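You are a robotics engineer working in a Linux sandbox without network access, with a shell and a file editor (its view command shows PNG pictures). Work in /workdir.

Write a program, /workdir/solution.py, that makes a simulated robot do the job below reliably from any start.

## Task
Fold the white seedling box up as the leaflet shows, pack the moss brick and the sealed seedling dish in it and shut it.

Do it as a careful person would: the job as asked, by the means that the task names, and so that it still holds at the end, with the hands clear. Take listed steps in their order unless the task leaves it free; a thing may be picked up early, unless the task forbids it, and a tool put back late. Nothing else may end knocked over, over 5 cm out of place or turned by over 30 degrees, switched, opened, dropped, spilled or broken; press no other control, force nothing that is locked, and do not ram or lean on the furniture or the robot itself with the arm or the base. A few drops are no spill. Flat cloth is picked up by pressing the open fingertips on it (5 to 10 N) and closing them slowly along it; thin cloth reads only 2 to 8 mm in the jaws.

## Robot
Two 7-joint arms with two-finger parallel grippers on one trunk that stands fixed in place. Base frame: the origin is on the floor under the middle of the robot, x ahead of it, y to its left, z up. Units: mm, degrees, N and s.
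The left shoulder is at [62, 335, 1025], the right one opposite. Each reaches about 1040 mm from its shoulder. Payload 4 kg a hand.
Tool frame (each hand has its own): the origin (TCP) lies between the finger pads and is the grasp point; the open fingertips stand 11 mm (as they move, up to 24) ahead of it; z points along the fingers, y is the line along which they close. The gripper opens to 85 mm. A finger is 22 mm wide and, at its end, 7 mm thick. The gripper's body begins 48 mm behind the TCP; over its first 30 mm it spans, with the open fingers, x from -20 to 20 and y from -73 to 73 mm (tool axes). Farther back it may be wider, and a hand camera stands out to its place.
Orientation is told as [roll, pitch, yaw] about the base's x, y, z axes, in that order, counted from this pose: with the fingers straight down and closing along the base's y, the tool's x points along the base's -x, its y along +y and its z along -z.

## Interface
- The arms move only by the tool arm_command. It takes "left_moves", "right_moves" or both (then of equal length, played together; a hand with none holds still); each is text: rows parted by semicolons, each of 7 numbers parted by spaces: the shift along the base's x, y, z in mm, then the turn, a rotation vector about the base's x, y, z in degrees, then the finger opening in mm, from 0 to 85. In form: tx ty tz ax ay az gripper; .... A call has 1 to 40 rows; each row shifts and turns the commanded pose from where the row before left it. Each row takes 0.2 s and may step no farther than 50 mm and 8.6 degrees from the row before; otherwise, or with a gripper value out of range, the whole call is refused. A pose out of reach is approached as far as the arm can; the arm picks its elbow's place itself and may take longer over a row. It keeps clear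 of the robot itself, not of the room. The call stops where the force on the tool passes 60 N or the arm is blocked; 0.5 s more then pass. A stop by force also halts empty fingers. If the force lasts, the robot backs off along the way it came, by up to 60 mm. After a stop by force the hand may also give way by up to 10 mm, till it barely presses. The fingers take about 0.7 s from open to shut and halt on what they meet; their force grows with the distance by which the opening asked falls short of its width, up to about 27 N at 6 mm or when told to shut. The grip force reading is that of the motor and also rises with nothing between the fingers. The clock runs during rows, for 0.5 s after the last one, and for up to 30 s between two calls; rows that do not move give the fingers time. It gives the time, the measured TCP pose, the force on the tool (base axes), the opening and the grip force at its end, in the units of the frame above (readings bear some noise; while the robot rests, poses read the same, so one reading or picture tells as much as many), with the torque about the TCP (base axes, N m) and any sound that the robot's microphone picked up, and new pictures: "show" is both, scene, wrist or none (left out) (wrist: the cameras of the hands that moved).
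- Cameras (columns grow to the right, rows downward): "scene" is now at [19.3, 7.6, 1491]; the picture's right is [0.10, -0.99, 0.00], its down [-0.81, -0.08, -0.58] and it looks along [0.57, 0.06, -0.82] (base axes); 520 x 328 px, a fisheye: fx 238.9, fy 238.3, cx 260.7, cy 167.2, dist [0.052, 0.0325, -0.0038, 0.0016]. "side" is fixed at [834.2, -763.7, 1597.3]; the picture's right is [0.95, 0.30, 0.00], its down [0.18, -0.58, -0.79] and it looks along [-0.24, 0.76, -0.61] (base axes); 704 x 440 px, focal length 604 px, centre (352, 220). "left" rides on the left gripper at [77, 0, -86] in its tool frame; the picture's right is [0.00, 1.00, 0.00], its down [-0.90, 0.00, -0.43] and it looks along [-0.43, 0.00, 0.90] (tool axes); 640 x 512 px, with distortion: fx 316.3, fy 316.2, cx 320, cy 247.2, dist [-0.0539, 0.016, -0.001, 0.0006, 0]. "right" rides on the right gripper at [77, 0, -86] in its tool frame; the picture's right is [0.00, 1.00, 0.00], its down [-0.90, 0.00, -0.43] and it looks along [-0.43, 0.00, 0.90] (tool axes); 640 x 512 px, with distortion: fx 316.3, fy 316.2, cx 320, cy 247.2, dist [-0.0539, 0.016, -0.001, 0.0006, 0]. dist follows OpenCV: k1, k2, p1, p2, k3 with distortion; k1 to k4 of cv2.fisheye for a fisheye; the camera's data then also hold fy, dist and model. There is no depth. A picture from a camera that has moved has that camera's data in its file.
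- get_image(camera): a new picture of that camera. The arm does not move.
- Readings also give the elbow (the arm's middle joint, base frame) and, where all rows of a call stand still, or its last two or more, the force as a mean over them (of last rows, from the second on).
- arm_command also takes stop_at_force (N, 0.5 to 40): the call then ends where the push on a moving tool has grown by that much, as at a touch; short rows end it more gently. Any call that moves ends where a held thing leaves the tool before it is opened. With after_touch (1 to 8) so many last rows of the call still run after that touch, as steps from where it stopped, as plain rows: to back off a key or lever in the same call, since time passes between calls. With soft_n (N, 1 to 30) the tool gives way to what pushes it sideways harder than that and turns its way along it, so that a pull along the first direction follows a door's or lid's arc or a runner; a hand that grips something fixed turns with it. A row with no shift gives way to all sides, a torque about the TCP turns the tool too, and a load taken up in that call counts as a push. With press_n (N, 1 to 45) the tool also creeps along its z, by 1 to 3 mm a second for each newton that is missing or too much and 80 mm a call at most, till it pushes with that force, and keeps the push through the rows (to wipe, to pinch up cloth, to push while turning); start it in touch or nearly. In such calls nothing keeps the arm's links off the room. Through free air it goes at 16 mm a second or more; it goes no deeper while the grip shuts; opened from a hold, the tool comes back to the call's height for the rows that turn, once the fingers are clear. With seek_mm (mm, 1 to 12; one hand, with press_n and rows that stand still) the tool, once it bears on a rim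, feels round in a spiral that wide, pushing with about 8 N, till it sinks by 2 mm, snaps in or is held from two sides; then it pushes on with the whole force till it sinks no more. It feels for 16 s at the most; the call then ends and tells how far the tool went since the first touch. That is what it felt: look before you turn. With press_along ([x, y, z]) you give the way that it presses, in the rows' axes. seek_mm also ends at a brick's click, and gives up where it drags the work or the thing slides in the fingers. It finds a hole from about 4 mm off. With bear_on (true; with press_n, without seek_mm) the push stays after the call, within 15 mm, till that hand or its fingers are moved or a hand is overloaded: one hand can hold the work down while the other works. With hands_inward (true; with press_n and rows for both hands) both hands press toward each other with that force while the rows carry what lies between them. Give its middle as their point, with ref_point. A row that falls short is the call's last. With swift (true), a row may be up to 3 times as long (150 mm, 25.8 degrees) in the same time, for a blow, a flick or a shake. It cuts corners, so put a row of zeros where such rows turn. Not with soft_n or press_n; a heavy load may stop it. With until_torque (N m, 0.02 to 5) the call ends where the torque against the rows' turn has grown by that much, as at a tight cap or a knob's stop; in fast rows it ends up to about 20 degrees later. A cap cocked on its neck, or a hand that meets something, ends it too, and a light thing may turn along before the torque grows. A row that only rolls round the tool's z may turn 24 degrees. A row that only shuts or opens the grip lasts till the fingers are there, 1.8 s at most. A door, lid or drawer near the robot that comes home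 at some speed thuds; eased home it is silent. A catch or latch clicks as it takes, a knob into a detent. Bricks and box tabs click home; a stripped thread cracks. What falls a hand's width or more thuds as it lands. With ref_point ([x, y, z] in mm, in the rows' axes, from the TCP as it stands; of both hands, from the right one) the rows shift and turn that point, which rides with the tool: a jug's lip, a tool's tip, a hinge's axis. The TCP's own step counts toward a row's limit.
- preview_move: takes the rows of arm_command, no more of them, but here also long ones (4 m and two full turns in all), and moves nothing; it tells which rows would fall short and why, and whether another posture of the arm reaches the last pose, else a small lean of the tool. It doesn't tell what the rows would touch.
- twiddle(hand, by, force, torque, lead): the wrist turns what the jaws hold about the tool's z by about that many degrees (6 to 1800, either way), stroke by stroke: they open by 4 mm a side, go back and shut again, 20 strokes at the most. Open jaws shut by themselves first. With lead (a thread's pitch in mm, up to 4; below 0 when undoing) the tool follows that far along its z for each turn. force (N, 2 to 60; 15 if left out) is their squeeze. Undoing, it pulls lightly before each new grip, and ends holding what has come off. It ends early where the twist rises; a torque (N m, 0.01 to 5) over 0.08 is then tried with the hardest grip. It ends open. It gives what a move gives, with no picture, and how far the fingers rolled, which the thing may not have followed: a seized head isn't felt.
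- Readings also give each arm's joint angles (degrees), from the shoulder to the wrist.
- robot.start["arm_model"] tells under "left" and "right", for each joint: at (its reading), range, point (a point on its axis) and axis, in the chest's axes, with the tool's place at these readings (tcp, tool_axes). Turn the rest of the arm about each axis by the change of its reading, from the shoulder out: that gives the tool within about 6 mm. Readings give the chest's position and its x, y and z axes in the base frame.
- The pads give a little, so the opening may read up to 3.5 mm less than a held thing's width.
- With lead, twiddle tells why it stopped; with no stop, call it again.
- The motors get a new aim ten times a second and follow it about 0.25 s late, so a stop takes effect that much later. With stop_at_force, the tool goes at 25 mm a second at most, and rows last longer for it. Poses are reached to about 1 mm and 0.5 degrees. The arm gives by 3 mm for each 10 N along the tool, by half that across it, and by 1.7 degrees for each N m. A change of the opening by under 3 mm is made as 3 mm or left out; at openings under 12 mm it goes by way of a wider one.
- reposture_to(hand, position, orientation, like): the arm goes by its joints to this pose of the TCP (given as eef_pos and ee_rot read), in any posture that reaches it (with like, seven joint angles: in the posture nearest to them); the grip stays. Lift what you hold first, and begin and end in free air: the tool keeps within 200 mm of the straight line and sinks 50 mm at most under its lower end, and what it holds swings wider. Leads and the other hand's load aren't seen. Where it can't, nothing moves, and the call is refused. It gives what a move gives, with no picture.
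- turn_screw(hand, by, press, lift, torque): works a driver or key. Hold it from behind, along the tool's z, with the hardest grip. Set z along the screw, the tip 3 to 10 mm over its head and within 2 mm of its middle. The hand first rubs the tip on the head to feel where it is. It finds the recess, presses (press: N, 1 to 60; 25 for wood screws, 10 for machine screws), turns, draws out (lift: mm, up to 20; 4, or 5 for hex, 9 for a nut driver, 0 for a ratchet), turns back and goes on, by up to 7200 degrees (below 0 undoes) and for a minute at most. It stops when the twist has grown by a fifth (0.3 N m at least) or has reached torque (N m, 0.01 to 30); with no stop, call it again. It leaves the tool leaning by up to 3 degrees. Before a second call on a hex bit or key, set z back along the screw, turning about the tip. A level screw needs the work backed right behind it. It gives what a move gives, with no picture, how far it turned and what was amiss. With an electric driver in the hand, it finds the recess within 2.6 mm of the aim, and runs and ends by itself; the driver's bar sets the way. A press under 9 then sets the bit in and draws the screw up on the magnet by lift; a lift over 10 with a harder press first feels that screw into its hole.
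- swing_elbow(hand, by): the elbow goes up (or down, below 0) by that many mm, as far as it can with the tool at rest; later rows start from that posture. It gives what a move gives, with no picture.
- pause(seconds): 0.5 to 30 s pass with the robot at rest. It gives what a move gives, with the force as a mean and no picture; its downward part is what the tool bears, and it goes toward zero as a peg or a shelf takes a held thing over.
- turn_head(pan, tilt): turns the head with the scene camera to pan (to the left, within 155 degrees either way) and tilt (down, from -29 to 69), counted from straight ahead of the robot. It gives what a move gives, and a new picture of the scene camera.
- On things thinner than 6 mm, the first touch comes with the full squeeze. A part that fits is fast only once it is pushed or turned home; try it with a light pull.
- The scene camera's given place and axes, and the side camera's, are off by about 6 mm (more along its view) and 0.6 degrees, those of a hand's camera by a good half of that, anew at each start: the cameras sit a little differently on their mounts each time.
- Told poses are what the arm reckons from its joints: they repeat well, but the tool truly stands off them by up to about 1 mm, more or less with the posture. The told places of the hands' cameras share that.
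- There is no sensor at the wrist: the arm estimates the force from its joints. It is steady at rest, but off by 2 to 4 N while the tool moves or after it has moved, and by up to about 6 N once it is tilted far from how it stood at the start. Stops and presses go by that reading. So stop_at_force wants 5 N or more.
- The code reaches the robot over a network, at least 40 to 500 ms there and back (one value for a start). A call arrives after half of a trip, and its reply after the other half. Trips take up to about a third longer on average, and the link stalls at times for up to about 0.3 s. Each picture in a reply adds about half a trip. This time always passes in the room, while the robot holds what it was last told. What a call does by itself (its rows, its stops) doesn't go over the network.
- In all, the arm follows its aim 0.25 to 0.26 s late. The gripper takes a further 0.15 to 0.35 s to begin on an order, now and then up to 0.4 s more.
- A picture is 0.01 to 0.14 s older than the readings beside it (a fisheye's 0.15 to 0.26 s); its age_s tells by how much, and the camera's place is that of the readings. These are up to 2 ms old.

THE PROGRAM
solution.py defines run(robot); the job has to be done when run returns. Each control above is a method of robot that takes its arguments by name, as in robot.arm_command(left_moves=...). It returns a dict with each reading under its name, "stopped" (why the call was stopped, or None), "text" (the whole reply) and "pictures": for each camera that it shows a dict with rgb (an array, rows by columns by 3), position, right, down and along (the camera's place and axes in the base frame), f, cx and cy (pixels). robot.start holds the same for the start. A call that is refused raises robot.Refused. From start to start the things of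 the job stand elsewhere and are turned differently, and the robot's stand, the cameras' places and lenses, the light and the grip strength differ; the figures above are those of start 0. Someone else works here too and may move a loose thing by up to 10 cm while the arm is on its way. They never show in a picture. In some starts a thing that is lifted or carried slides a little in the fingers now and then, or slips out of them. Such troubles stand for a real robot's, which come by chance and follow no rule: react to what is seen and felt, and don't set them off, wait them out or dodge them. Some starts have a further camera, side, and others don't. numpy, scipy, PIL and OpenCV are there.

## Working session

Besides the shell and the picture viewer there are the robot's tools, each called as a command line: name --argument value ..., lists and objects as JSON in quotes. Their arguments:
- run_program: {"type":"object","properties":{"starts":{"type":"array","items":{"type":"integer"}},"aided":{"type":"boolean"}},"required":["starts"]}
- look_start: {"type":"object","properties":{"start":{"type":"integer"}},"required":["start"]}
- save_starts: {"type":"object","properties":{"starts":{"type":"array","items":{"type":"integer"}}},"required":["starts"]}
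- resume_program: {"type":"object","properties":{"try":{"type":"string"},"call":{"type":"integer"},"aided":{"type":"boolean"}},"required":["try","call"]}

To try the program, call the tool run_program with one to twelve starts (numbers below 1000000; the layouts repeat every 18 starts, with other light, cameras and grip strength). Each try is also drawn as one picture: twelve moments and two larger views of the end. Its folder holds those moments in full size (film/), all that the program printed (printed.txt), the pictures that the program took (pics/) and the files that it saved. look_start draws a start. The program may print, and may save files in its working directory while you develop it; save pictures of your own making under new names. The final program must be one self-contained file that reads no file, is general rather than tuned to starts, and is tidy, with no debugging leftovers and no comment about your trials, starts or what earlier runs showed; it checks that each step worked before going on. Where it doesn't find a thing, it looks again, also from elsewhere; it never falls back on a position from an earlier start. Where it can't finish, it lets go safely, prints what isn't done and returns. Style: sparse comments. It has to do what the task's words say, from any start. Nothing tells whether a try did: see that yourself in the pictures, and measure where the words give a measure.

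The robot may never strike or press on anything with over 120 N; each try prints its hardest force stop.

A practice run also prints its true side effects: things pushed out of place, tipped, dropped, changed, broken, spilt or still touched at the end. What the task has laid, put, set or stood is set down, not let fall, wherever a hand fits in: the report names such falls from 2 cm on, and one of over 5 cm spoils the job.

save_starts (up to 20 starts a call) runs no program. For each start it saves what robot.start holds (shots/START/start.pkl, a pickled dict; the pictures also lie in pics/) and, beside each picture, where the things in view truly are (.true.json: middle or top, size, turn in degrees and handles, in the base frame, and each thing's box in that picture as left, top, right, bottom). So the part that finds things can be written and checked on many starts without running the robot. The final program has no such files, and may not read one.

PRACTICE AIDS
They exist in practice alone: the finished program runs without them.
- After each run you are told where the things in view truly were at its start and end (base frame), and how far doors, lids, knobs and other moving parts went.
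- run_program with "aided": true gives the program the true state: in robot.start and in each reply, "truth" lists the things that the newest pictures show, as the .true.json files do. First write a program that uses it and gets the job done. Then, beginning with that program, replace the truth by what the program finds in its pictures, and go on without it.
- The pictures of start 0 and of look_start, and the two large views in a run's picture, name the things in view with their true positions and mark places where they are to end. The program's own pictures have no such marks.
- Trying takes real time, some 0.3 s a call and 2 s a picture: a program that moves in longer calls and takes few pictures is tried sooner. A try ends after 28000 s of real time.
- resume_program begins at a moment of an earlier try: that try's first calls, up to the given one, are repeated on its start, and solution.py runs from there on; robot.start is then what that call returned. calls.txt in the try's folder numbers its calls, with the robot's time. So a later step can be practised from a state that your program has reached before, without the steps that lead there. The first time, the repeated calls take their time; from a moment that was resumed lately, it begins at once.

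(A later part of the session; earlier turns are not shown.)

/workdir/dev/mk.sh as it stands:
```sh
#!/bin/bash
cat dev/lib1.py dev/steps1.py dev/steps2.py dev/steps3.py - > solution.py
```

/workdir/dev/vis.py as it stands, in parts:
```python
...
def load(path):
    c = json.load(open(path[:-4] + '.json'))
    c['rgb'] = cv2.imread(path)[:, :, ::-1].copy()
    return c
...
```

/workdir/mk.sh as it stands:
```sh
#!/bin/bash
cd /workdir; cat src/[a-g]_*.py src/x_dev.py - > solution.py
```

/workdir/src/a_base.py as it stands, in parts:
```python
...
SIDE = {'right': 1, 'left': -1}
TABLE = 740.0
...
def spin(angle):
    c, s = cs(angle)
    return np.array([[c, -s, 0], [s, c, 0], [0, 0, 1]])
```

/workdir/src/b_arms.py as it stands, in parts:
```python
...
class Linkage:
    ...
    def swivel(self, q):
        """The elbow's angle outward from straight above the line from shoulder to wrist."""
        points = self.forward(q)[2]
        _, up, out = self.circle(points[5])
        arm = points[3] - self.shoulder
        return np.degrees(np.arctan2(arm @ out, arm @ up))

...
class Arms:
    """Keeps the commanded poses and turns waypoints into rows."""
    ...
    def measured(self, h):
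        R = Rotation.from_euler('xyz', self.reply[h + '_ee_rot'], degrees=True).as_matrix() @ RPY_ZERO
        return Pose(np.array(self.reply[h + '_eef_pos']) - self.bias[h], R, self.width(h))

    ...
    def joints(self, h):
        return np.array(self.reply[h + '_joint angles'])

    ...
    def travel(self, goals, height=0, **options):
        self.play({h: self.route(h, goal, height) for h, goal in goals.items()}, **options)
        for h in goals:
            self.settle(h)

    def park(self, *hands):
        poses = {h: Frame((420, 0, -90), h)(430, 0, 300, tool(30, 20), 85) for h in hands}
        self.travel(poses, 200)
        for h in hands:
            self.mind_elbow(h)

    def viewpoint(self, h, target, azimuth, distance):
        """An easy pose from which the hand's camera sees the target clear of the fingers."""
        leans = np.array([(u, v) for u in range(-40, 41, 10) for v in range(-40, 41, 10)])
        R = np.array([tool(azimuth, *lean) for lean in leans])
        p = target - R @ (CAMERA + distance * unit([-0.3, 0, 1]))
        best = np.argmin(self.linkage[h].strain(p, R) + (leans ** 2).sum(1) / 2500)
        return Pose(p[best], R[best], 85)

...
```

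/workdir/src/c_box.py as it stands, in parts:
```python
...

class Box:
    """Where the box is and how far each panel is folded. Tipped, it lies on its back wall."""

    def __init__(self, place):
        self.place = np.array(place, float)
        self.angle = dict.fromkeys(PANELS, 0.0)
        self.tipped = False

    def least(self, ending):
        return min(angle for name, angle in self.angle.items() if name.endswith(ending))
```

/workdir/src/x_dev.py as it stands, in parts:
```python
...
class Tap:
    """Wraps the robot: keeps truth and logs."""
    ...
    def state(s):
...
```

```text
truly, at the end (base frame, mm): white seedling box middle [413.0, 76.0, 741.0], turned -58.0 degrees; moss brick middle [501.0, -96.0, 748.0], turned -133.0 degrees; white seedling box inside top [414.0, 77.0, 743.0], turned -58.0 degrees; sealed seedling dish middle [567.0, -169.0, 748.0], turned -145.0 degrees; white seedling box left lid wing middle [507.0, 250.0, 741.0], turned to 0.0 degrees (shut 90.0, open 0.0); white seedling box left back ear middle [430.0, 213.0, 741.0], turned to 0.0 degrees (shut 90.0, open 0.0); box leaflet middle [754.0, 353.0, 873.0], turned -47.0 degrees; white seedling box left side middle [356.0, 167.0, 741.0], turned to 0.0 degrees (shut 90.0, open 0.0); white seedling box lid middle [556.0, 166.0, 741.0], turned to -0.0 degrees (shut 90.0, open 0.0); white seedling box lid flap middle [622.0, 207.0, 741.0], turned to 0.0 degrees (shut 90.0, open 0.0); white seedling box back wall middle [487.0, 123.0, 741.0], turned to -0.0 degrees (shut 90.0, open 0.0)
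truly, parts that move: white seedling box left lid wing turns from 90 (shut) to 0 (open) degrees: 0 at the start, 0 to 0 on the way, 0 at the end; white seedling box lid turns from 90 (shut) to 0 (open) degrees: -0 at the start, -0 to -0 on the way, -0 at the end; white seedling box left back ear turns from 90 (shut) to 0 (open) degrees: 0 at the start, 0 to 0 on the way, 0 at the end; white seedling box back wall turns from 90 (shut) to 0 (open) degrees: -0 at the start, -0 to -0 on the way, -0 at the end; white seedling box lid flap turns from 90 (shut) to 0 (open) degrees: 0 at the start, 0 to 0 on the way, 0 at the end; white seedling box left side turns from 90 (shut) to 0 (open) degrees: 0 at the start, 0 to 0 on the way, 0 at the end; white seedling box right lid wing turns from 90 (shut) to 0 (open) degrees: 0 at the start, 0 to 0 on the way, 0 at the end; white seedling box right back ear turns from 90 (shut) to 0 (open) degrees: 0 at the start, 0 to 0 on the way, 0 at the end
Traceback (most recent call last):
  File "solution.py", line 912, in run
    for c in ('scene', 'left', 'right'): snap(c)
                                         ~~~~^^^
  File "solution.py", line 909, in snap
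    out.append(dict(p, name=c, rgb=cv2.imencode('.png', p['rgb'])[1] if 'rgb' in p else None, hands={h: tuple(A.measured(h)) for h in SIDE}, elbows={h: r[h + '_elbow'] for h in SIDE}, things={k: t for k, t in tap.T.items() if 'now' not in t}))
                                                                                                                                                        ~^^^^^^^^^^^^^^
KeyError: 'right_elbow'

start 27: the program crashed; ended at 16 s after 5 calls; force stops 0; side effects: none; picture: runs/065_start27/film.png
truly, at the start (base frame, mm): white seedling box middle [417.0, 98.0, 741.0], turned -89.0 degrees; moss brick middle [580.0, -98.0, 748.0], turned 123.0 degrees; white seedling box inside top [419.0, 98.0, 743.0], turned -89.0 degrees; sealed seedling dish middle [346.0, -93.0, 748.0], turned 104.0 degrees; clear dome middle [555.0, -340.0, 790.0], turned -90.0 degrees; red vent plug middle [395.0, -285.0, 750.0], turned 90.0 degrees; white seedling box right back ear middle [505.0, -8.0, 741.0], turned to 0.0 degrees (shut 90.0, open 0.0); red vent plug middle [395.0, -350.0, 750.0], turned 90.0 degrees; white seedling box left back ear middle [502.0, 206.0, 741.0], turned to 0.0 degrees (shut 90.0, open 0.0); white seedling box right side middle [418.0, -9.0, 741.0], turned to 0.0 degrees (shut 90.0, open 0.0); white seedling box right lid wing middle [590.0, 3.0, 741.0], turned to 0.0 degrees (shut 90.0, open 0.0); white seedling box left side middle [415.0, 205.0, 741.0], turned to 0.0 degrees (shut 90.0, open 0.0); white seedling box left lid wing middle [587.0, 198.0, 741.0], turned to 0.0 degrees (shut 90.0, open 0.0); black gauge tube middle [425.0, -420.0, 762.0], turned 90.0 degrees; white seedling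 box left front ear middle [326.0, 204.0, 741.0], turned to -0.0 degrees (shut 90.0, open 0.0); white seedling box back wall middle [504.0, 99.0, 741.0], turned to -0.0 degrees (shut 90.0, open 0.0)
truly, at the end (base frame, mm): white seedling box middle [417.0, 98.0, 741.0], turned -89.0 degrees; moss brick middle [580.0, -98.0, 748.0], turned 123.0 degrees; white seedling box inside top [419.0, 98.0, 743.0], turned -89.0 degrees; sealed seedling dish middle [346.0, -93.0, 748.0], turned 104.0 degrees; black gauge tube middle [425.0, -420.0, 762.0], turned 90.0 degrees; orange float middle [355.0, -420.0, 773.0], turned 90.0 degrees; clear dome middle [555.0, -340.0, 790.0], turned -90.0 degrees; red vent plug middle [395.0, -350.0, 750.0], turned 90.0 degrees; red vent plug middle [395.0, -285.0, 750.0], turned 90.0 degrees; green water tray middle [475.0, -590.0, 757.0], turned -90.0 degrees; white seedling box left side middle [415.0, 205.0, 741.0], turned to 0.0 degrees (shut 90.0, open 0.0); white seedling box left back ear middle [502.0, 206.0, 741.0], turned to 0.0 degrees (shut 90.0, open 0.0); white seedling box left front ear middle [326.0, 204.0, 741.0], turned to -0.0 degrees (shut 90.0, open 0.0); white seedling box left lid wing middle [587.0, 198.0, 741.0], turned to 0.0 degrees (shut 90.0, open 0.0); yellow seedling pot middle [455.0, -780.0, 773.0], turned -150.0 degrees
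truly, parts that move: white seedling box right back ear turns from 90 (shut) to 0 (open) degrees: 0 at the start, 0 to 0 on the way, 0 at the end; white seedling box left back ear turns from 90 (shut) to 0 (open) degrees: 0 at the start, 0 to 0 on the way, 0 at the end; white seedling box right side turns from 90 (shut) to 0 (open) degrees: 0 at the start, 0 to 0 on the way, 0 at the end; white seedling box right lid wing turns from 90 (shut) to 0 (open) degrees: 0 at the start, 0 to 0 on the way, 0 at the end; white seedling box left side turns from 90 (shut) to 0 (open) degrees: 0 at the start, 0 to 0 on the way, 0 at the end; white seedling box left lid wing turns from 90 (shut) to 0 (open) degrees: 0 at the start, 0 to 0 on the way, 0 at the end; white seedling box left front ear turns from 90 (shut) to 0 (open) degrees: -0 at the start, -0 to -0 on the way, -0 at the end; white seedling box back wall turns from 90 (shut) to 0 (open) degrees: -0 at the start, -0 to -0 on the way, -0 at the end
Traceback (most recent call last):
  File "solution.py", line 912, in run
    for c in ('scene', 'left', 'right'): snap(c)
                                         ~~~~^^^
  File "solution.py", line 909, in snap
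    out.append(dict(p, name=c, rgb=cv2.imencode('.png', p['rgb'])[1] if 'rgb' in p else None, hands={h: tuple(A.measured(h)) for h in SIDE}, elbows={h: r[h + '_elbow'] for h in SIDE}, things={k: t for k, t in tap.T.items() if 'now' not in t}))
                                                                                                                                                        ~^^^^^^^^^^^^^^
KeyError: 'right_elbow'

start 29: the program crashed; ended at 13 s after 5 calls; force stops 0; side effects: none; picture: runs/065_start29/film.png
truly, at the start (base frame, mm): white seedling box middle [498.0, 238.0, 741.0], turned -63.0 degrees; moss brick middle [588.0, 35.0, 748.0], turned 18.0 degrees; white seedling box inside top [499.0, 239.0, 743.0], turned -63.0 degrees; sealed seedling dish middle [785.0, 162.0, 748.0], turned -120.0 degrees; white seedling box left back ear middle [525.0, 373.0, 741.0], turned to 0.0 degrees (shut 90.0, open 0.0); white seedling box left side middle [448.0, 333.0, 741.0], turned to 0.0 degrees (shut 90.0, open 0.0); white seedling box left lid wing middle [605.0, 403.0, 741.0], turned to 0.0 degrees (shut 90.0, open 0.0); white seedling box left front ear middle [370.0, 292.0, 741.0], turned to -0.0 degrees (shut 90.0, open 0.0); white seedling box back wall middle [575.0, 278.0, 741.0], turned to -0.0 degrees (shut 90.0, open 0.0); white seedling box lid middle [648.0, 316.0, 741.0], turned to -0.0 degrees (shut 90.0, open 0.0); box leaflet middle [771.0, 498.0, 873.0], turned -45.0 degrees; white seedling box front wall middle [420.0, 198.0, 741.0], turned to -0.0 degrees (shut 90.0, open 0.0); white seedling box wall top middle [399.0, 186.0, 741.0], turned to -0.0 degrees (shut 90.0, open 0.0); white seedling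 box inner wall middle [378.0, 176.0, 741.0], turned to 0.0 degrees (shut 90.0, open 0.0); white seedling box lid flap middle [717.0, 352.0, 741.0], turned to 0.0 degrees (shut 90.0, open 0.0); white seedling box right back ear middle [624.0, 183.0, 741.0], turned to 0.0 degrees (shut 90.0, open 0.0)
truly, at the end (base frame, mm): white seedling box middle [498.0, 238.0, 741.0], turned -63.0 degrees; moss brick middle [588.0, 35.0, 748.0], turned 18.0 degrees; white seedling box inside top [499.0, 239.0, 743.0], turned -63.0 degrees; sealed seedling dish middle [785.0, 162.0, 748.0], turned -120.0 degrees; white seedling box left side middle [448.0, 333.0, 741.0], turned to 0.0 degrees (shut 90.0, open 0.0); white seedling box left back ear middle [525.0, 373.0, 741.0], turned to 0.0 degrees (shut 90.0, open 0.0); white seedling box left front ear middle [370.0, 292.0, 741.0], turned to -0.0 degrees (shut 90.0, open 0.0); white seedling box left lid wing middle [605.0, 403.0, 741.0], turned to 0.0 degrees (shut 90.0, open 0.0); white seedling box back wall middle [575.0, 278.0, 741.0], turned to -0.0 degrees (shut 90.0, open 0.0); white seedling box front wall middle [420.0, 198.0, 741.0], turned to -0.0 degrees (shut 90.0, open 0.0); white seedling box wall top middle [399.0, 186.0, 741.0], turned to -0.0 degrees (shut 90.0, open 0.0); white seedling box lid middle [648.0, 316.0, 741.0], turned to -0.0 degrees (shut 90.0, open 0.0); white seedling box inner wall middle [378.0, 176.0, 741.0], turned to 0.0 degrees (shut 90.0, open 0.0); box leaflet middle [771.0, 498.0, 873.0], turned -45.0 degrees; white seedling box lid flap middle [717.0, 352.0, 741.0], turned to 0.0 degrees (shut 90.0, open 0.0); white seedling box right side middle [547.0, 143.0, 741.0], turned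 to 0.0 degrees (shut 90.0, open 0.0)
truly, parts that move: white seedling box left back ear turns from 90 (shut) to 0 (open) degrees: 0 at the start, 0 to 0 on the way, 0 at the end; white seedling box left side turns from 90 (shut) to 0 (open) degrees: 0 at the start, 0 to 0 on the way, 0 at the end; white seedling box left lid wing turns from 90 (shut) to 0 (open) degrees: 0 at the start, 0 to 0 on the way, 0 at the end; white seedling box left front ear turns from 90 (shut) to 0 (open) degrees: -0 at the start, -0 to -0 on the way, -0 at the end; white seedling box back wall turns from 90 (shut) to 0 (open) degrees: -0 at the start, -0 to -0 on the way, -0 at the end; white seedling box lid turns from 90 (shut) to 0 (open) degrees: -0 at the start, -0 to -0 on the way, -0 at the end; white seedling box front wall turns from 90 (shut) to 0 (open) degrees: -0 at the start, -0 to -0 on the way, -0 at the end; white seedling box wall top turns from 90 (shut) to 0 (open) degrees: -0 at the start, -0 to -0 on the way, -0 at the end
Traceback (most recent call last):
  File "solution.py", line 912, in run
    for c in ('scene', 'left', 'right'): snap(c)
                                         ~~~~^^^
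  File "solution.py", line 909, in snap
    out.append(dict(p, name=c, rgb=cv2.imencode('.png', p['rgb'])[1] if 'rgb' in p else None, hands={h: tuple(A.measured(h)) for h in SIDE}, elbows={h: r[h + '_elbow'] for h in SIDE}, things={k: t for k, t in tap.T.items() if 'now' not in t}))
                                                                                                                                                        ~^^^^^^^^^^^^^^
KeyError: 'right_elbow'

start 12: the program crashed; ended at 16 s after 5 calls; force stops 0; side effects: none; picture: runs/065_start12/film.png
truly, at the start (base frame, mm): white seedling box middle [451.0, 204.0, 741.0], turned -21.0 degrees; moss brick middle [694.0, -1.0, 748.0], turned 154.0 degrees; white seedling box inside top [452.0, 206.0, 743.0], turned -21.0 degrees; sealed seedling dish middle [716.0, 113.0, 748.0], turned -140.0 degrees; white seedling box lid middle [513.0, 362.0, 741.0], turned to -0.0 degrees (shut 90.0, open 0.0); white seedling box lid flap middle [541.0, 434.0, 741.0], turned to 0.0 degrees (shut 90.0, open 0.0); white seedling box back wall middle [483.0, 285.0, 741.0], turned to -0.0 degrees (shut 90.0, open 0.0); white seedling box right lid wing middle [604.0, 329.0, 741.0], turned to 0.0 degrees (shut 90.0, open 0.0); white seedling box left lid wing middle [423.0, 399.0, 741.0], turned to 0.0 degrees (shut 90.0, open 0.0); white seedling box right back ear middle [582.0, 246.0, 741.0], turned to 0.0 degrees (shut 90.0, open 0.0); white seedling box left back ear middle [383.0, 323.0, 741.0], turned to 0.0 degrees (shut 90.0, open 0.0); white seedling box right side middle [551.0, 165.0, 741.0], turned to 0.0 degrees (shut 90.0, open 0.0); white seedling box left side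 middle [352.0, 243.0, 741.0], turned to 0.0 degrees (shut 90.0, open 0.0); box leaflet middle [803.0, 404.0, 873.0], turned -54.0 degrees; white seedling box front wall middle [420.0, 123.0, 741.0], turned to -0.0 degrees (shut 90.0, open 0.0); white seedling box right front ear middle [519.0, 82.0, 741.0], turned to -0.0 degrees (shut 90.0, open 0.0)
truly, at the end (base frame, mm): white seedling box middle [451.0, 204.0, 741.0], turned -21.0 degrees; moss brick middle [694.0, -1.0, 748.0], turned 154.0 degrees; white seedling box inside top [452.0, 206.0, 743.0], turned -21.0 degrees; sealed seedling dish middle [716.0, 113.0, 748.0], turned -140.0 degrees; white seedling box left lid wing middle [423.0, 399.0, 741.0], turned to 0.0 degrees (shut 90.0, open 0.0); white seedling box left back ear middle [383.0, 323.0, 741.0], turned to 0.0 degrees (shut 90.0, open 0.0); white seedling box lid middle [513.0, 362.0, 741.0], turned to -0.0 degrees (shut 90.0, open 0.0); white seedling box lid flap middle [541.0, 434.0, 741.0], turned to 0.0 degrees (shut 90.0, open 0.0); white seedling box back wall middle [483.0, 285.0, 741.0], turned to -0.0 degrees (shut 90.0, open 0.0); white seedling box left side middle [352.0, 243.0, 741.0], turned to 0.0 degrees (shut 90.0, open 0.0); white seedling box right lid wing middle [604.0, 329.0, 741.0], turned to 0.0 degrees (shut 90.0, open 0.0); white seedling box right back ear middle [582.0, 246.0, 741.0], turned to 0.0 degrees (shut 90.0, open 0.0); white seedling box left front ear middle [319.0, 160.0, 741.0], turned to -0.0 degrees (shut 90.0, open 0.0); white seedling box right side middle [551.0, 165.0, 741.0], turned to 0.0 degrees (shut 90.0, open 0.0); white seedling box front wall middle [420.0, 123.0, 741.0], turned to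 -0.0 degrees (shut 90.0, open 0.0); box leaflet middle [803.0, 404.0, 873.0], turned -54.0 degrees
truly, parts that move: white seedling box lid turns from 90 (shut) to 0 (open) degrees: -0 at the start, -0 to -0 on the way, -0 at the end; white seedling box lid flap turns from 90 (shut) to 0 (open) degrees: 0 at the start, 0 to 0 on the way, 0 at the end; white seedling box back wall turns from 90 (shut) to 0 (open) degrees: -0 at the start, -0 to -0 on the way, -0 at the end; white seedling box right lid wing turns from 90 (shut) to 0 (open) degrees: 0 at the start, 0 to 0 on the way, 0 at the end; white seedling box left lid wing turns from 90 (shut) to 0 (open) degrees: 0 at the start, 0 to 0 on the way, 0 at the end; white seedling box right back ear turns from 90 (shut) to 0 (open) degrees: 0 at the start, 0 to 0 on the way, 0 at the end; white seedling box left back ear turns from 90 (shut) to 0 (open) degrees: 0 at the start, 0 to 0 on the way, 0 at the end; white seedling box right side turns from 90 (shut) to 0 (open) degrees: 0 at the start, 0 to 0 on the way, 0 at the end
Traceback (most recent call last):
  File "solution.py", line 912, in run
    for c in ('scene', 'left', 'right'): snap(c)
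                                         ~~~~^^^
  File "solution.py", line 909, in snap
    out.append(dict(p, name=c, rgb=cv2.imencode('.png', p['rgb'])[1] if 'rgb' in p else None, hands={h: tuple(A.measured(h)) for h in SIDE}, elbows={h: r[h + '_elbow'] for h in SIDE}, things={k: t for k, t in tap.T.items() if 'now' not in t}))
                                                                                                                                                        ~^^^^^^^^^^^^^^
KeyError: 'right_elbow'

start 33: the program crashed; ended at 17 s after 5 calls; force stops 0; side effects: none; picture: runs/065_start33/film.png
truly, at the start (base frame, mm): white seedling box middle [420.0, 136.0, 741.0], turned -107.0 degrees; moss brick middle [512.0, -130.0, 748.0], turned -8.0 degrees; white seedling box inside top [421.0, 135.0, 743.0], turned -107.0 degrees; sealed seedling dish middle [668.0, -118.0, 748.0], turned 83.0 degrees; white seedling box left back ear middle [534.0, 212.0, 741.0], turned to 0.0 degrees (shut 90.0, open 0.0); white seedling box left side middle [452.0, 238.0, 741.0], turned to 0.0 degrees (shut 90.0, open 0.0); white seedling box back wall middle [503.0, 110.0, 741.0], turned to -0.0 degrees (shut 90.0, open 0.0); white seedling box left lid wing middle [613.0, 177.0, 741.0], turned to 0.0 degrees (shut 90.0, open 0.0); red vent plug middle [445.0, -235.0, 750.0], turned 90.0 degrees; white seedling box left front ear middle [367.0, 264.0, 741.0], turned to -0.0 degrees (shut 90.0, open 0.0); white seedling box lid middle [581.0, 85.0, 741.0], turned to -0.0 degrees (shut 90.0, open 0.0); white seedling box front wall middle [336.0, 162.0, 741.0], turned to -0.0 degrees (shut 90.0, open 0.0); red vent plug middle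 [445.0, -300.0, 750.0], turned 90.0 degrees; white seedling box wall top middle [313.0, 169.0, 741.0], turned to -0.0 degrees (shut 90.0, open 0.0); clear dome middle [605.0, -290.0, 790.0], turned -90.0 degrees; white seedling box right back ear middle [470.0, 8.0, 741.0], turned to 0.0 degrees (shut 90.0, open 0.0)
truly, at the end (base frame, mm): white seedling box middle [420.0, 136.0, 741.0], turned -107.0 degrees; moss brick middle [512.0, -130.0, 748.0], turned -8.0 degrees; white seedling box inside top [421.0, 135.0, 743.0], turned -107.0 degrees; sealed seedling dish middle [668.0, -118.0, 748.0], turned 83.0 degrees; orange float middle [405.0, -370.0, 773.0], turned 90.0 degrees; black gauge tube middle [475.0, -370.0, 762.0], turned 90.0 degrees; red vent plug middle [445.0, -300.0, 750.0], turned 90.0 degrees; green water tray middle [525.0, -540.0, 757.0], turned -90.0 degrees; clear dome middle [605.0, -290.0, 790.0], turned -90.0 degrees; white seedling box left front ear middle [367.0, 264.0, 741.0], turned to -0.0 degrees (shut 90.0, open 0.0); red vent plug middle [445.0, -235.0, 750.0], turned 90.0 degrees; white seedling box left side middle [452.0, 238.0, 741.0], turned to 0.0 degrees (shut 90.0, open 0.0); white seedling box left back ear middle [534.0, 212.0, 741.0], turned to 0.0 degrees (shut 90.0, open 0.0); white seedling pot middle [415.0, -730.0, 773.0], turned 130.0 degrees; white seedling box front wall middle [336.0, 162.0, 741.0], turned to -0.0 degrees (shut 90.0, open 0.0); yellow seedling pot middle [505.0, -730.0, 773.0], turned -150.0 degrees
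truly, parts that move: white seedling box left back ear turns from 90 (shut) to 0 (open) degrees: 0 at the start, 0 to 0 on the way, 0 at the end; white seedling box left side turns from 90 (shut) to 0 (open) degrees: 0 at the start, 0 to 0 on the way, 0 at the end; white seedling box back wall turns from 90 (shut) to 0 (open) degrees: -0 at the start, -0 to -0 on the way, -0 at the end; white seedling box left lid wing turns from 90 (shut) to 0 (open) degrees: 0 at the start, 0 to 0 on the way, 0 at the end; white seedling box left front ear turns from 90 (shut) to 0 (open) degrees: -0 at the start, -0 to -0 on the way, -0 at the end; white seedling box lid turns from 90 (shut) to 0 (open) degrees: -0 at the start, -0 to -0 on the way, -0 at the end; white seedling box front wall turns from 90 (shut) to 0 (open) degrees: -0 at the start, -0 to -0 on the way, -0 at the end; white seedling box wall top turns from 90 (shut) to 0 (open) degrees: -0 at the start, -0 to -0 on the way, -0 at the end
Traceback (most recent call last):
  File "solution.py", line 912, in run
    for c in ('scene', 'left', 'right'): snap(c)
                                         ~~~~^^^
  File "solution.py", line 909, in snap
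    out.append(dict(p, name=c, rgb=cv2.imencode('.png', p['rgb'])[1] if 'rgb' in p else None, hands={h: tuple(A.measured(h)) for h in SIDE}, elbows={h: r[h + '_elbow'] for h in SIDE}, things={k: t for k, t in tap.T.items() if 'now' not in t}))
                                                                                                                                                        ~^^^^^^^^^^^^^^
KeyError: 'right_elbow'

start 16: the program crashed; ended at 19 s after 5 calls; force stops 0; side effects: none; picture: runs/065_start16/film.png
truly, at the start (base frame, mm): white seedling box middle [383.0, -232.0, 741.0], turned -115.0 degrees; moss brick middle [332.0, -479.0, 748.0], turned 49.0 degrees; white seedling box inside top [384.0, -232.0, 743.0], turned -115.0 degrees; sealed seedling dish middle [600.0, -475.0, 748.0], turned 46.0 degrees; clear dome middle [505.0, -640.0, 790.0], turned -90.0 degrees; red vent plug middle [345.0, -585.0, 750.0], turned 90.0 degrees; red vent plug middle [345.0, -650.0, 750.0], turned 90.0 degrees; white seedling box right lid wing middle [497.0, -393.0, 741.0], turned to 0.0 degrees (shut 90.0, open 0.0); black gauge tube middle [375.0, -720.0, 762.0], turned 90.0 degrees; white seedling box left side middle [428.0, -135.0, 741.0], turned to 0.0 degrees (shut 90.0, open 0.0); white seedling box left back ear middle [506.0, -172.0, 741.0], turned to 0.0 degrees (shut 90.0, open 0.0); white seedling box left front ear middle [347.0, -97.0, 741.0], turned to -0.0 degrees (shut 90.0, open 0.0); white seedling box right back ear middle [416.0, -365.0, 741.0], turned to 0.0 degrees (shut 90.0, open 0.0); white seedling box lid flap middle [606.0, -336.0, 741.0], turned to 0.0 degrees (shut 90.0, open 0.0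); white seedling box left lid wing middle [579.0, -217.0, 741.0], turned to 0.0 degrees (shut 90.0, open 0.0); white seedling box back wall middle [462.0, -269.0, 741.0], turned to -0.0 degrees (shut 90.0, open 0.0)
truly, at the end (base frame, mm): white seedling box middle [383.0, -232.0, 741.0], turned -115.0 degrees; moss brick middle [332.0, -479.0, 748.0], turned 49.0 degrees; white seedling box inside top [384.0, -232.0, 743.0], turned -115.0 degrees; sealed seedling dish middle [600.0, -475.0, 748.0], turned 46.0 degrees; white seedling box right back ear middle [416.0, -365.0, 741.0], turned to 0.0 degrees (shut 90.0, open 0.0); white seedling box right lid wing middle [497.0, -393.0, 741.0], turned to 0.0 degrees (shut 90.0, open 0.0); white seedling box right side middle [337.0, -329.0, 741.0], turned to 0.0 degrees (shut 90.0, open 0.0); red vent plug middle [345.0, -585.0, 750.0], turned 90.0 degrees; clear dome middle [505.0, -640.0, 790.0], turned -90.0 degrees; white seedling box back wall middle [462.0, -269.0, 741.0], turned to -0.0 degrees (shut 90.0, open 0.0); white seedling box lid middle [536.0, -303.0, 741.0], turned to -0.0 degrees (shut 90.0, open 0.0); white seedling box lid flap middle [606.0, -336.0, 741.0], turned to 0.0 degrees (shut 90.0, open 0.0); red vent plug middle [345.0, -650.0, 750.0], turned 90.0 degrees; white seedling box right front ear middle [257.0, -291.0, 741.0], turned to -0.0 degrees (shut 90.0, open 0.0); white seedling box front wall middle [304.0, -195.0, 741.0], turned to -0.0 degrees (shut 90.0, open 0.0); white seedling box left lid wing middle [579.0, -217.0, 741.0], turned to 0.0 degrees (shut 90.0, open 0.0)
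truly, parts that move: white seedling box right lid wing turns from 90 (shut) to 0 (open) degrees: 0 at the start, 0 to 0 on the way, 0 at the end; white seedling box left side turns from 90 (shut) to 0 (open) degrees: 0 at the start, 0 to 0 on the way, 0 at the end; white seedling box left back ear turns from 90 (shut) to 0 (open) degrees: 0 at the start, 0 to 0 on the way, 0 at the end; white seedling box left front ear turns from 90 (shut) to 0 (open) degrees: -0 at the start, -0 to -0 on the way, -0 at the end; white seedling box right back ear turns from 90 (shut) to 0 (open) degrees: 0 at the start, 0 to 0 on the way, 0 at the end; white seedling box lid flap turns from 90 (shut) to 0 (open) degrees: 0 at the start, 0 to 0 on the way, 0 at the end; white seedling box left lid wing turns from 90 (shut) to 0 (open) degrees: 0 at the start, 0 to 0 on the way, 0 at the end; white seedling box back wall turns from 90 (shut) to 0 (open) degrees: -0 at the start, -0 to -0 on the way, -0 at the end
Traceback (most recent call last):
  File "solution.py", line 912, in run
    for c in ('scene', 'left', 'right'): snap(c)
                                         ~~~~^^^
  File "solution.py", line 909, in snap
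    out.append(dict(p, name=c, rgb=cv2.imencode('.png', p['rgb'])[1] if 'rgb' in p else None, hands={h: tuple(A.measured(h)) for h in SIDE}, elbows={h: r[h + '_elbow'] for h in SIDE}, things={k: t for k, t in tap.T.items() if 'now' not in t}))
                                                                                                                                                        ~^^^^^^^^^^^^^^
KeyError: 'right_elbow'

start 35: the program crashed; ended at 16 s after 5 calls; force stops 0; side effects: none; picture: runs/065_start35/film.png
truly, at the start (base frame, mm): white seedling box middle [589.0, 48.0, 741.0], turned -42.0 degrees; moss brick middle [714.0, -130.0, 748.0], turned 172.0 degrees; white seedling box inside top [590.0, 49.0, 743.0], turned -42.0 degrees; sealed seedling dish middle [581.0, -163.0, 748.0], turned -62.0 degrees; white seedling box inner wall middle [499.0, -53.0, 741.0], turned to 0.0 degrees (shut 90.0, open 0.0); white seedling box right front ear middle [610.0, -90.0, 741.0], turned to -0.0 degrees (shut 90.0, open 0.0); white seedling box wall top middle [515.0, -35.0, 741.0], turned to -0.0 degrees (shut 90.0, open 0.0); white seedling box front wall middle [531.0, -17.0, 741.0], turned to -0.0 degrees (shut 90.0, open 0.0); white seedling box left side middle [509.0, 119.0, 741.0], turned to 0.0 degrees (shut 90.0, open 0.0); white seedling box left front ear middle [450.0, 53.0, 741.0], turned to -0.0 degrees (shut 90.0, open 0.0); white seedling box left back ear middle [567.0, 183.0, 741.0], turned to 0.0 degrees (shut 90.0, open 0.0); red vent plug middle [764.0, -205.0, 750.0], turned 135.0 degrees; white seedling box right side middle [669.0, -23.0, 741.0], turned to 0.0 degrees (shut 90.0, open 0.0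); white seedling box back wall middle [647.0, 113.0, 741.0], turned to -0.0 degrees (shut 90.0, open 0.0); white seedling box left lid wing middle [631.0, 241.0, 741.0], turned to 0.0 degrees (shut 90.0, open 0.0); red vent plug middle [810.0, -251.0, 750.0], turned 135.0 degrees
truly, at the end (base frame, mm): white seedling box middle [589.0, 48.0, 741.0], turned -42.0 degrees; moss brick middle [714.0, -130.0, 748.0], turned 172.0 degrees; white seedling box inside top [590.0, 49.0, 743.0], turned -42.0 degrees; sealed seedling dish middle [581.0, -163.0, 748.0], turned -62.0 degrees; white seedling box left lid wing middle [631.0, 241.0, 741.0], turned to 0.0 degrees (shut 90.0, open 0.0); white seedling box left back ear middle [567.0, 183.0, 741.0], turned to 0.0 degrees (shut 90.0, open 0.0); white seedling box left side middle [509.0, 119.0, 741.0], turned to 0.0 degrees (shut 90.0, open 0.0)
truly, parts that move: white seedling box inner wall turns from 90 (shut) to 0 (open) degrees: 0 at the start, 0 to 0 on the way, 0 at the end; white seedling box right front ear turns from 90 (shut) to 0 (open) degrees: -0 at the start, -0 to -0 on the way, -0 at the end; white seedling box wall top turns from 90 (shut) to 0 (open) degrees: -0 at the start, -0 to -0 on the way, -0 at the end; white seedling box front wall turns from 90 (shut) to 0 (open) degrees: -0 at the start, -0 to -0 on the way, -0 at the end; white seedling box left side turns from 90 (shut) to 0 (open) degrees: 0 at the start, 0 to 0 on the way, 0 at the end; white seedling box left front ear turns from 90 (shut) to 0 (open) degrees: -0 at the start, -0 to -0 on the way, -0 at the end; white seedling box left back ear turns from 90 (shut) to 0 (open) degrees: 0 at the start, 0 to 0 on the way,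 0 at the end; white seedling box right side turns from 90 (shut) to 0 (open) degrees: 0 at the start, 0 to 0 on the way, 0 at the end
Traceback (most recent call last):
  File "solution.py", line 912, in run
    for c in ('scene', 'left', 'right'): snap(c)
                                         ~~~~^^^
  File "solution.py", line 909, in snap
    out.append(dict(p, name=c, rgb=cv2.imencode('.png', p['rgb'])[1] if 'rgb' in p else None, hands={h: tuple(A.measured(h)) for h in SIDE}, elbows={h: r[h + '_elbow'] for h in SIDE}, things={k: t for k, t in tap.T.items() if 'now' not in t}))
                                                                                                                                                        ~^^^^^^^^^^^^^^
KeyError: 'right_elbow'
```

```bash
cd /workdir && ./mk.sh <<'E'

def run(robot):
    tap = Tap(robot); A = Arms(tap); out = []
    def snap(c):
        r = tap.get_image(camera=c); p = r['pictures'][c]
        out.append(dict(p, name=c, rgb=cv2.imencode('.png', p['rgb'])[1], hands={h: tuple(A.measured(h)) for h in SIDE}, joints={h: A.joints(h) for h in SIDE}, things={k: t for k, t in tap.T.items() if 'now' not in t}))
        return r
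    A.park(*SIDE)
    r = tap.turn_head(pan=0, tilt=55)
    for c in ('scene', 'left', 'right'): r2 = snap(c)
    pl = tap.state()[0]
    target = np.r_[pl[:2], TABLE] + spin(pl[2]) @ (40 * Y)
    for h in SIDE:
        for az, d in ((-70, 420), (20, 320), (110, 320)):
            A.travel({h: A.viewpoint(h, target, SIDE[h] * az, d)}, 150)
            snap(h)
        A.park(h)
    pickle.dump(out, open('survey.pkl', 'wb'))
    print(A.reply['clock'], [round(A.linkage[h].swivel(A.joints(h))) for h in SIDE], set(A.reply) - set(r2), set(robot.start) - set(A.reply))
E
sed -i 's/^class Box:/class Box:/' src/c_box.py
```

```text
(no output)
```

run_program --starts '[19]' --aided true

```text
start 19: the program ran to its end; ended at 45 s after 20 calls; force stops 0; side effects: none; picture: runs/066_start19/film.png
truly, at the start (base frame, mm): white seedling box middle [604.0, 85.0, 741.0], turned 77.0 degrees; moss brick middle [793.0, -36.0, 748.0], turned -151.0 degrees; white seedling box inside top [602.0, 86.0, 743.0], turned 77.0 degrees; sealed seedling dish middle [669.0, -187.0, 748.0], turned -65.0 degrees; white seedling box right lid wing middle [457.0, 218.0, 741.0], turned to 0.0 degrees (shut 90.0, open 0.0); white seedling box lid middle [438.0, 122.0, 741.0], turned to -0.0 degrees (shut 90.0, open 0.0); white seedling box lid flap middle [363.0, 139.0, 741.0], turned to 0.0 degrees (shut 90.0, open 0.0); white seedling box back wall middle [518.0, 104.0, 741.0], turned to -0.0 degrees (shut 90.0, open 0.0); white seedling box right back ear middle [542.0, 209.0, 741.0], turned to 0.0 degrees (shut 90.0, open 0.0); white seedling box left lid wing middle [415.0, 28.0, 741.0], turned to 0.0 degrees (shut 90.0, open 0.0); white seedling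 box left back ear middle [496.0, 0.0, 741.0], turned to 0.0 degrees (shut 90.0, open 0.0); white seedling box right side middle [627.0, 190.0, 741.0], turned to 0.0 degrees (shut 90.0, open 0.0); white seedling box left side middle [580.0, -19.0, 741.0], turned to 0.0 degrees (shut 90.0, open 0.0); white seedling box front wall middle [689.0, 66.0, 741.0], turned to -0.0 degrees (shut 90.0, open 0.0); white seedling box right front ear middle [714.0, 170.0, 741.0], turned to -0.0 degrees (shut 90.0, open 0.0); red vent plug middle [764.0, -205.0, 750.0], turned 135.0 degrees
truly, at the end (base frame, mm): white seedling box middle [604.0, 85.0, 741.0], turned 77.0 degrees; moss brick middle [793.0, -36.0, 748.0], turned -151.0 degrees; white seedling box inside top [602.0, 86.0, 743.0], turned 77.0 degrees; sealed seedling dish middle [669.0, -187.0, 748.0], turned -65.0 degrees; white seedling box right lid wing middle [457.0, 218.0, 741.0], turned to 0.0 degrees (shut 90.0, open 0.0); white seedling box right back ear middle [542.0, 209.0, 741.0], turned to 0.0 degrees (shut 90.0, open 0.0); white seedling box lid flap middle [363.0, 139.0, 741.0], turned to 0.0 degrees (shut 90.0, open 0.0); white seedling box lid middle [438.0, 122.0, 741.0], turned to -0.0 degrees (shut 90.0, open 0.0); white seedling box right side middle [627.0, 190.0, 741.0], turned to 0.0 degrees (shut 90.0, open 0.0)
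truly, parts that move: white seedling box right lid wing turns from 90 (shut) to 0 (open) degrees: 0 at the start, 0 to 0 on the way, 0 at the end; white seedling box lid turns from 90 (shut) to 0 (open) degrees: -0 at the start, -0 to -0 on the way, -0 at the end; white seedling box lid flap turns from 90 (shut) to 0 (open) degrees: 0 at the start, 0 to 0 on the way, 0 at the end; white seedling box back wall turns from 90 (shut) to 0 (open) degrees: -0 at the start, -0 to -0 on the way, -0 at the end; white seedling box right back ear turns from 90 (shut) to 0 (open) degrees: 0 at the start, 0 to 0 on the way, 0 at the end; white seedling box left lid wing turns from 90 (shut) to 0 (open) degrees: 0 at the start, 0 to 0 on the way, 0 at the end; white seedling box left back ear turns from 90 (shut) to 0 (open) degrees: 0 at the start, 0 to 0 on the way, 0 at the end; white seedling box right side turns from 90 (shut) to 0 (open) degrees: 0 at the start, 0 to 0 on the way, 0 at the end
45.5 [13, 29] {'right_joint angles', 'left_grip_width', 'chest axes', 'right_ft_force', 'right_gripper_force', 'chest position', 'right_grip_width', 'left_joint angles', 'right_moment', 'left_elbow', 'left_moment', "left joints allow a turn about the tool's z of", 'head pan, tilt', 'left_gripper_force', 'right_elbow', 'right_eef_pos', 'clock', 'left_eef_pos', 'left_ee_rot', 'right_ee_rot', 'left_ft_force'} {'arm_model'}
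```

```bash
cd /workdir && cat > dev/sv.py <<'E'
import pickle,cv2,numpy as np,glob,re
def survey(n):
    f=sorted(glob.glob(f'/workdir/runs/*_start{n}/survey.pkl'))[-1]
    P=pickle.load(open(f,'rb'))
    for p in P: p['rgb']=cv2.imdecode(p['rgb'],1)
    return P
def recs(f):
    with open(f,'rb') as f:
        while True:
            try: yield pickle.load(f)
            except EOFError: return
def sheet(ims,cols,w,name):
    ims=[cv2.resize(i,(w,int(w*ims[-1].shape[0]/ims[-1].shape[1])),interpolation=cv2.INTER_AREA) for i in ims]
    ims=[np.dstack([i]*3) if i.ndim==2 else i for i in ims]
    while len(ims)%cols: ims.append(ims[0]*0)
    cv2.imwrite('/workdir/tmp/'+name,np.vstack([np.hstack(ims[i:i+cols]) for i in range(0,len(ims),cols)])[:,:,::-1])
E
python3 - <<'E'
import sys; sys.path.insert(0,'/workdir/dev')
from sv import *
P=survey(19); sheet([p['rgb'] for p in P],3,480,'a.png')
E
```

```text
(no output)
```

View /workdir/tmp/a.png

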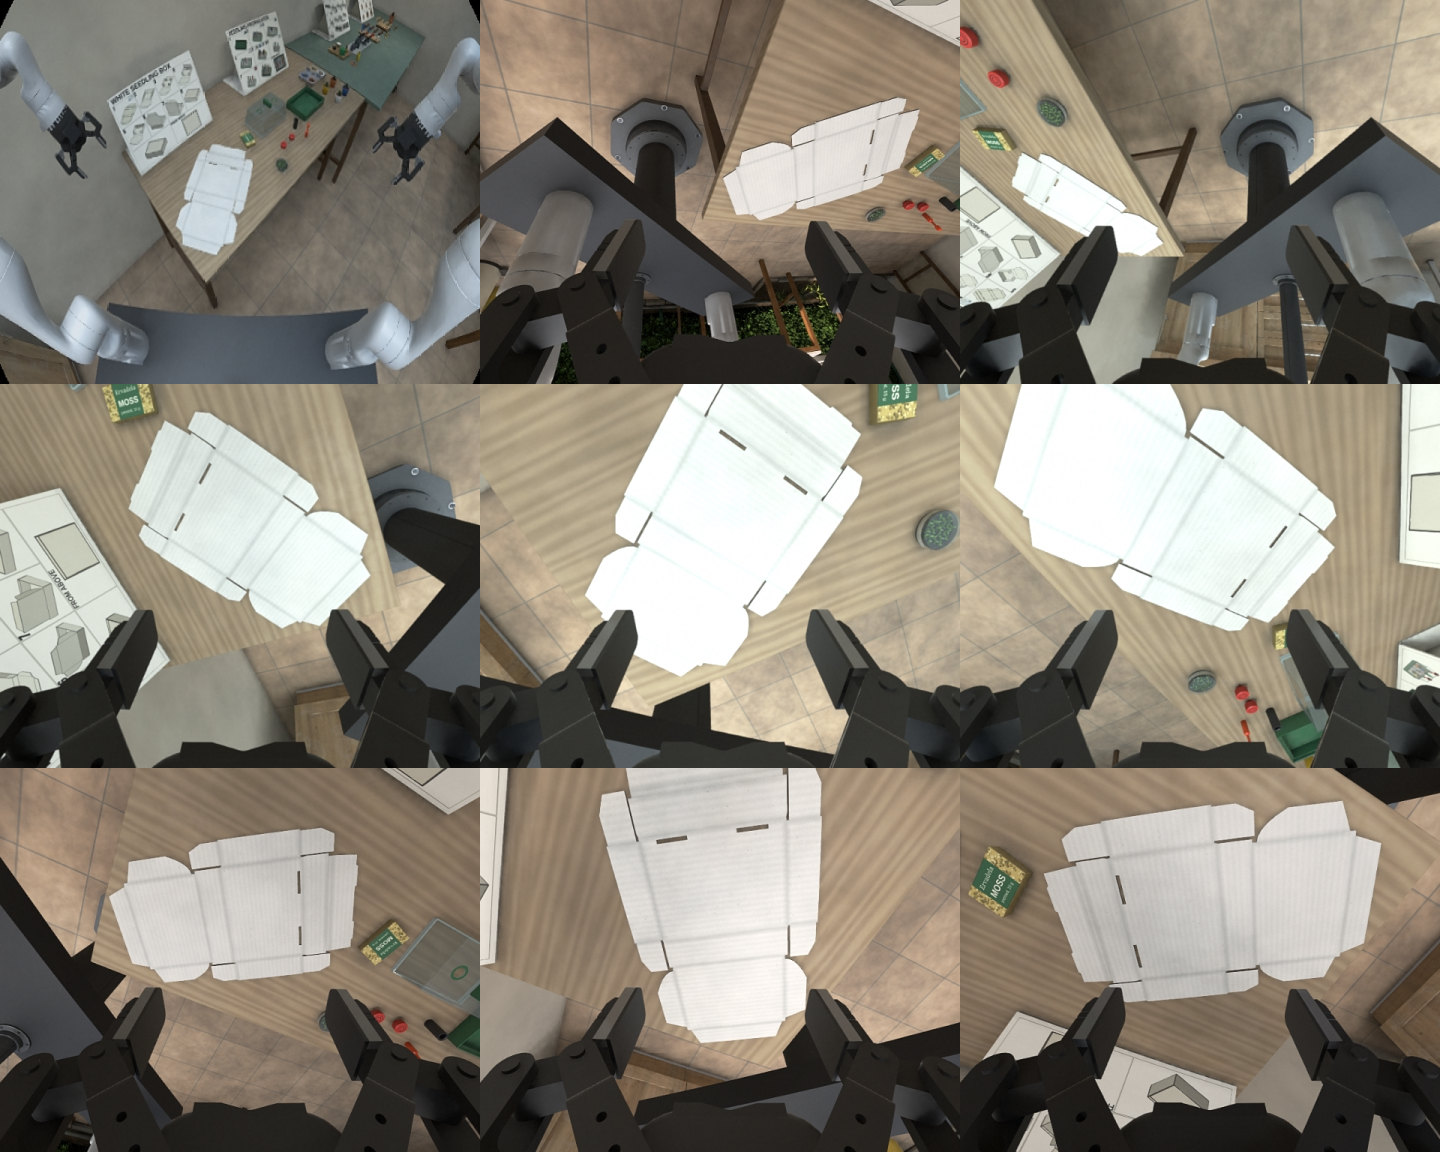

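```bash
cd /workdir && sed -i 's/Frame((420, 0, -90), h)(430, 0, 300, tool(30, 20), 85)/Frame((410, 0, -90), h)(390, 0, 300, tool(5, 14), 85)/' src/b_arms.py && sed -i 's/Frame((420, 0, -90), h)(430, 0, 300, tool(30, 20), 85)/Frame((410, 0, -90), h)(390, 0, 300, tool(5, 14), 85)/; s/, set(A.reply) - set(r2), set(robot.start) - set(A.reply))/)/' solution.py && for n in 2 4 6 7 11 12 15 16; do python3 dev/mock.py $n 2>&1| tail -3; done
```

```text
39.300000000000004 [-10, -2]
40.1 [-34, 4]
40.1 [25, 19]
40.1 [26, 31]
40.1 [3, -18]
36.1 [-20, -26]
40.1 [24, 29]
40.1 [-21, -6]
```

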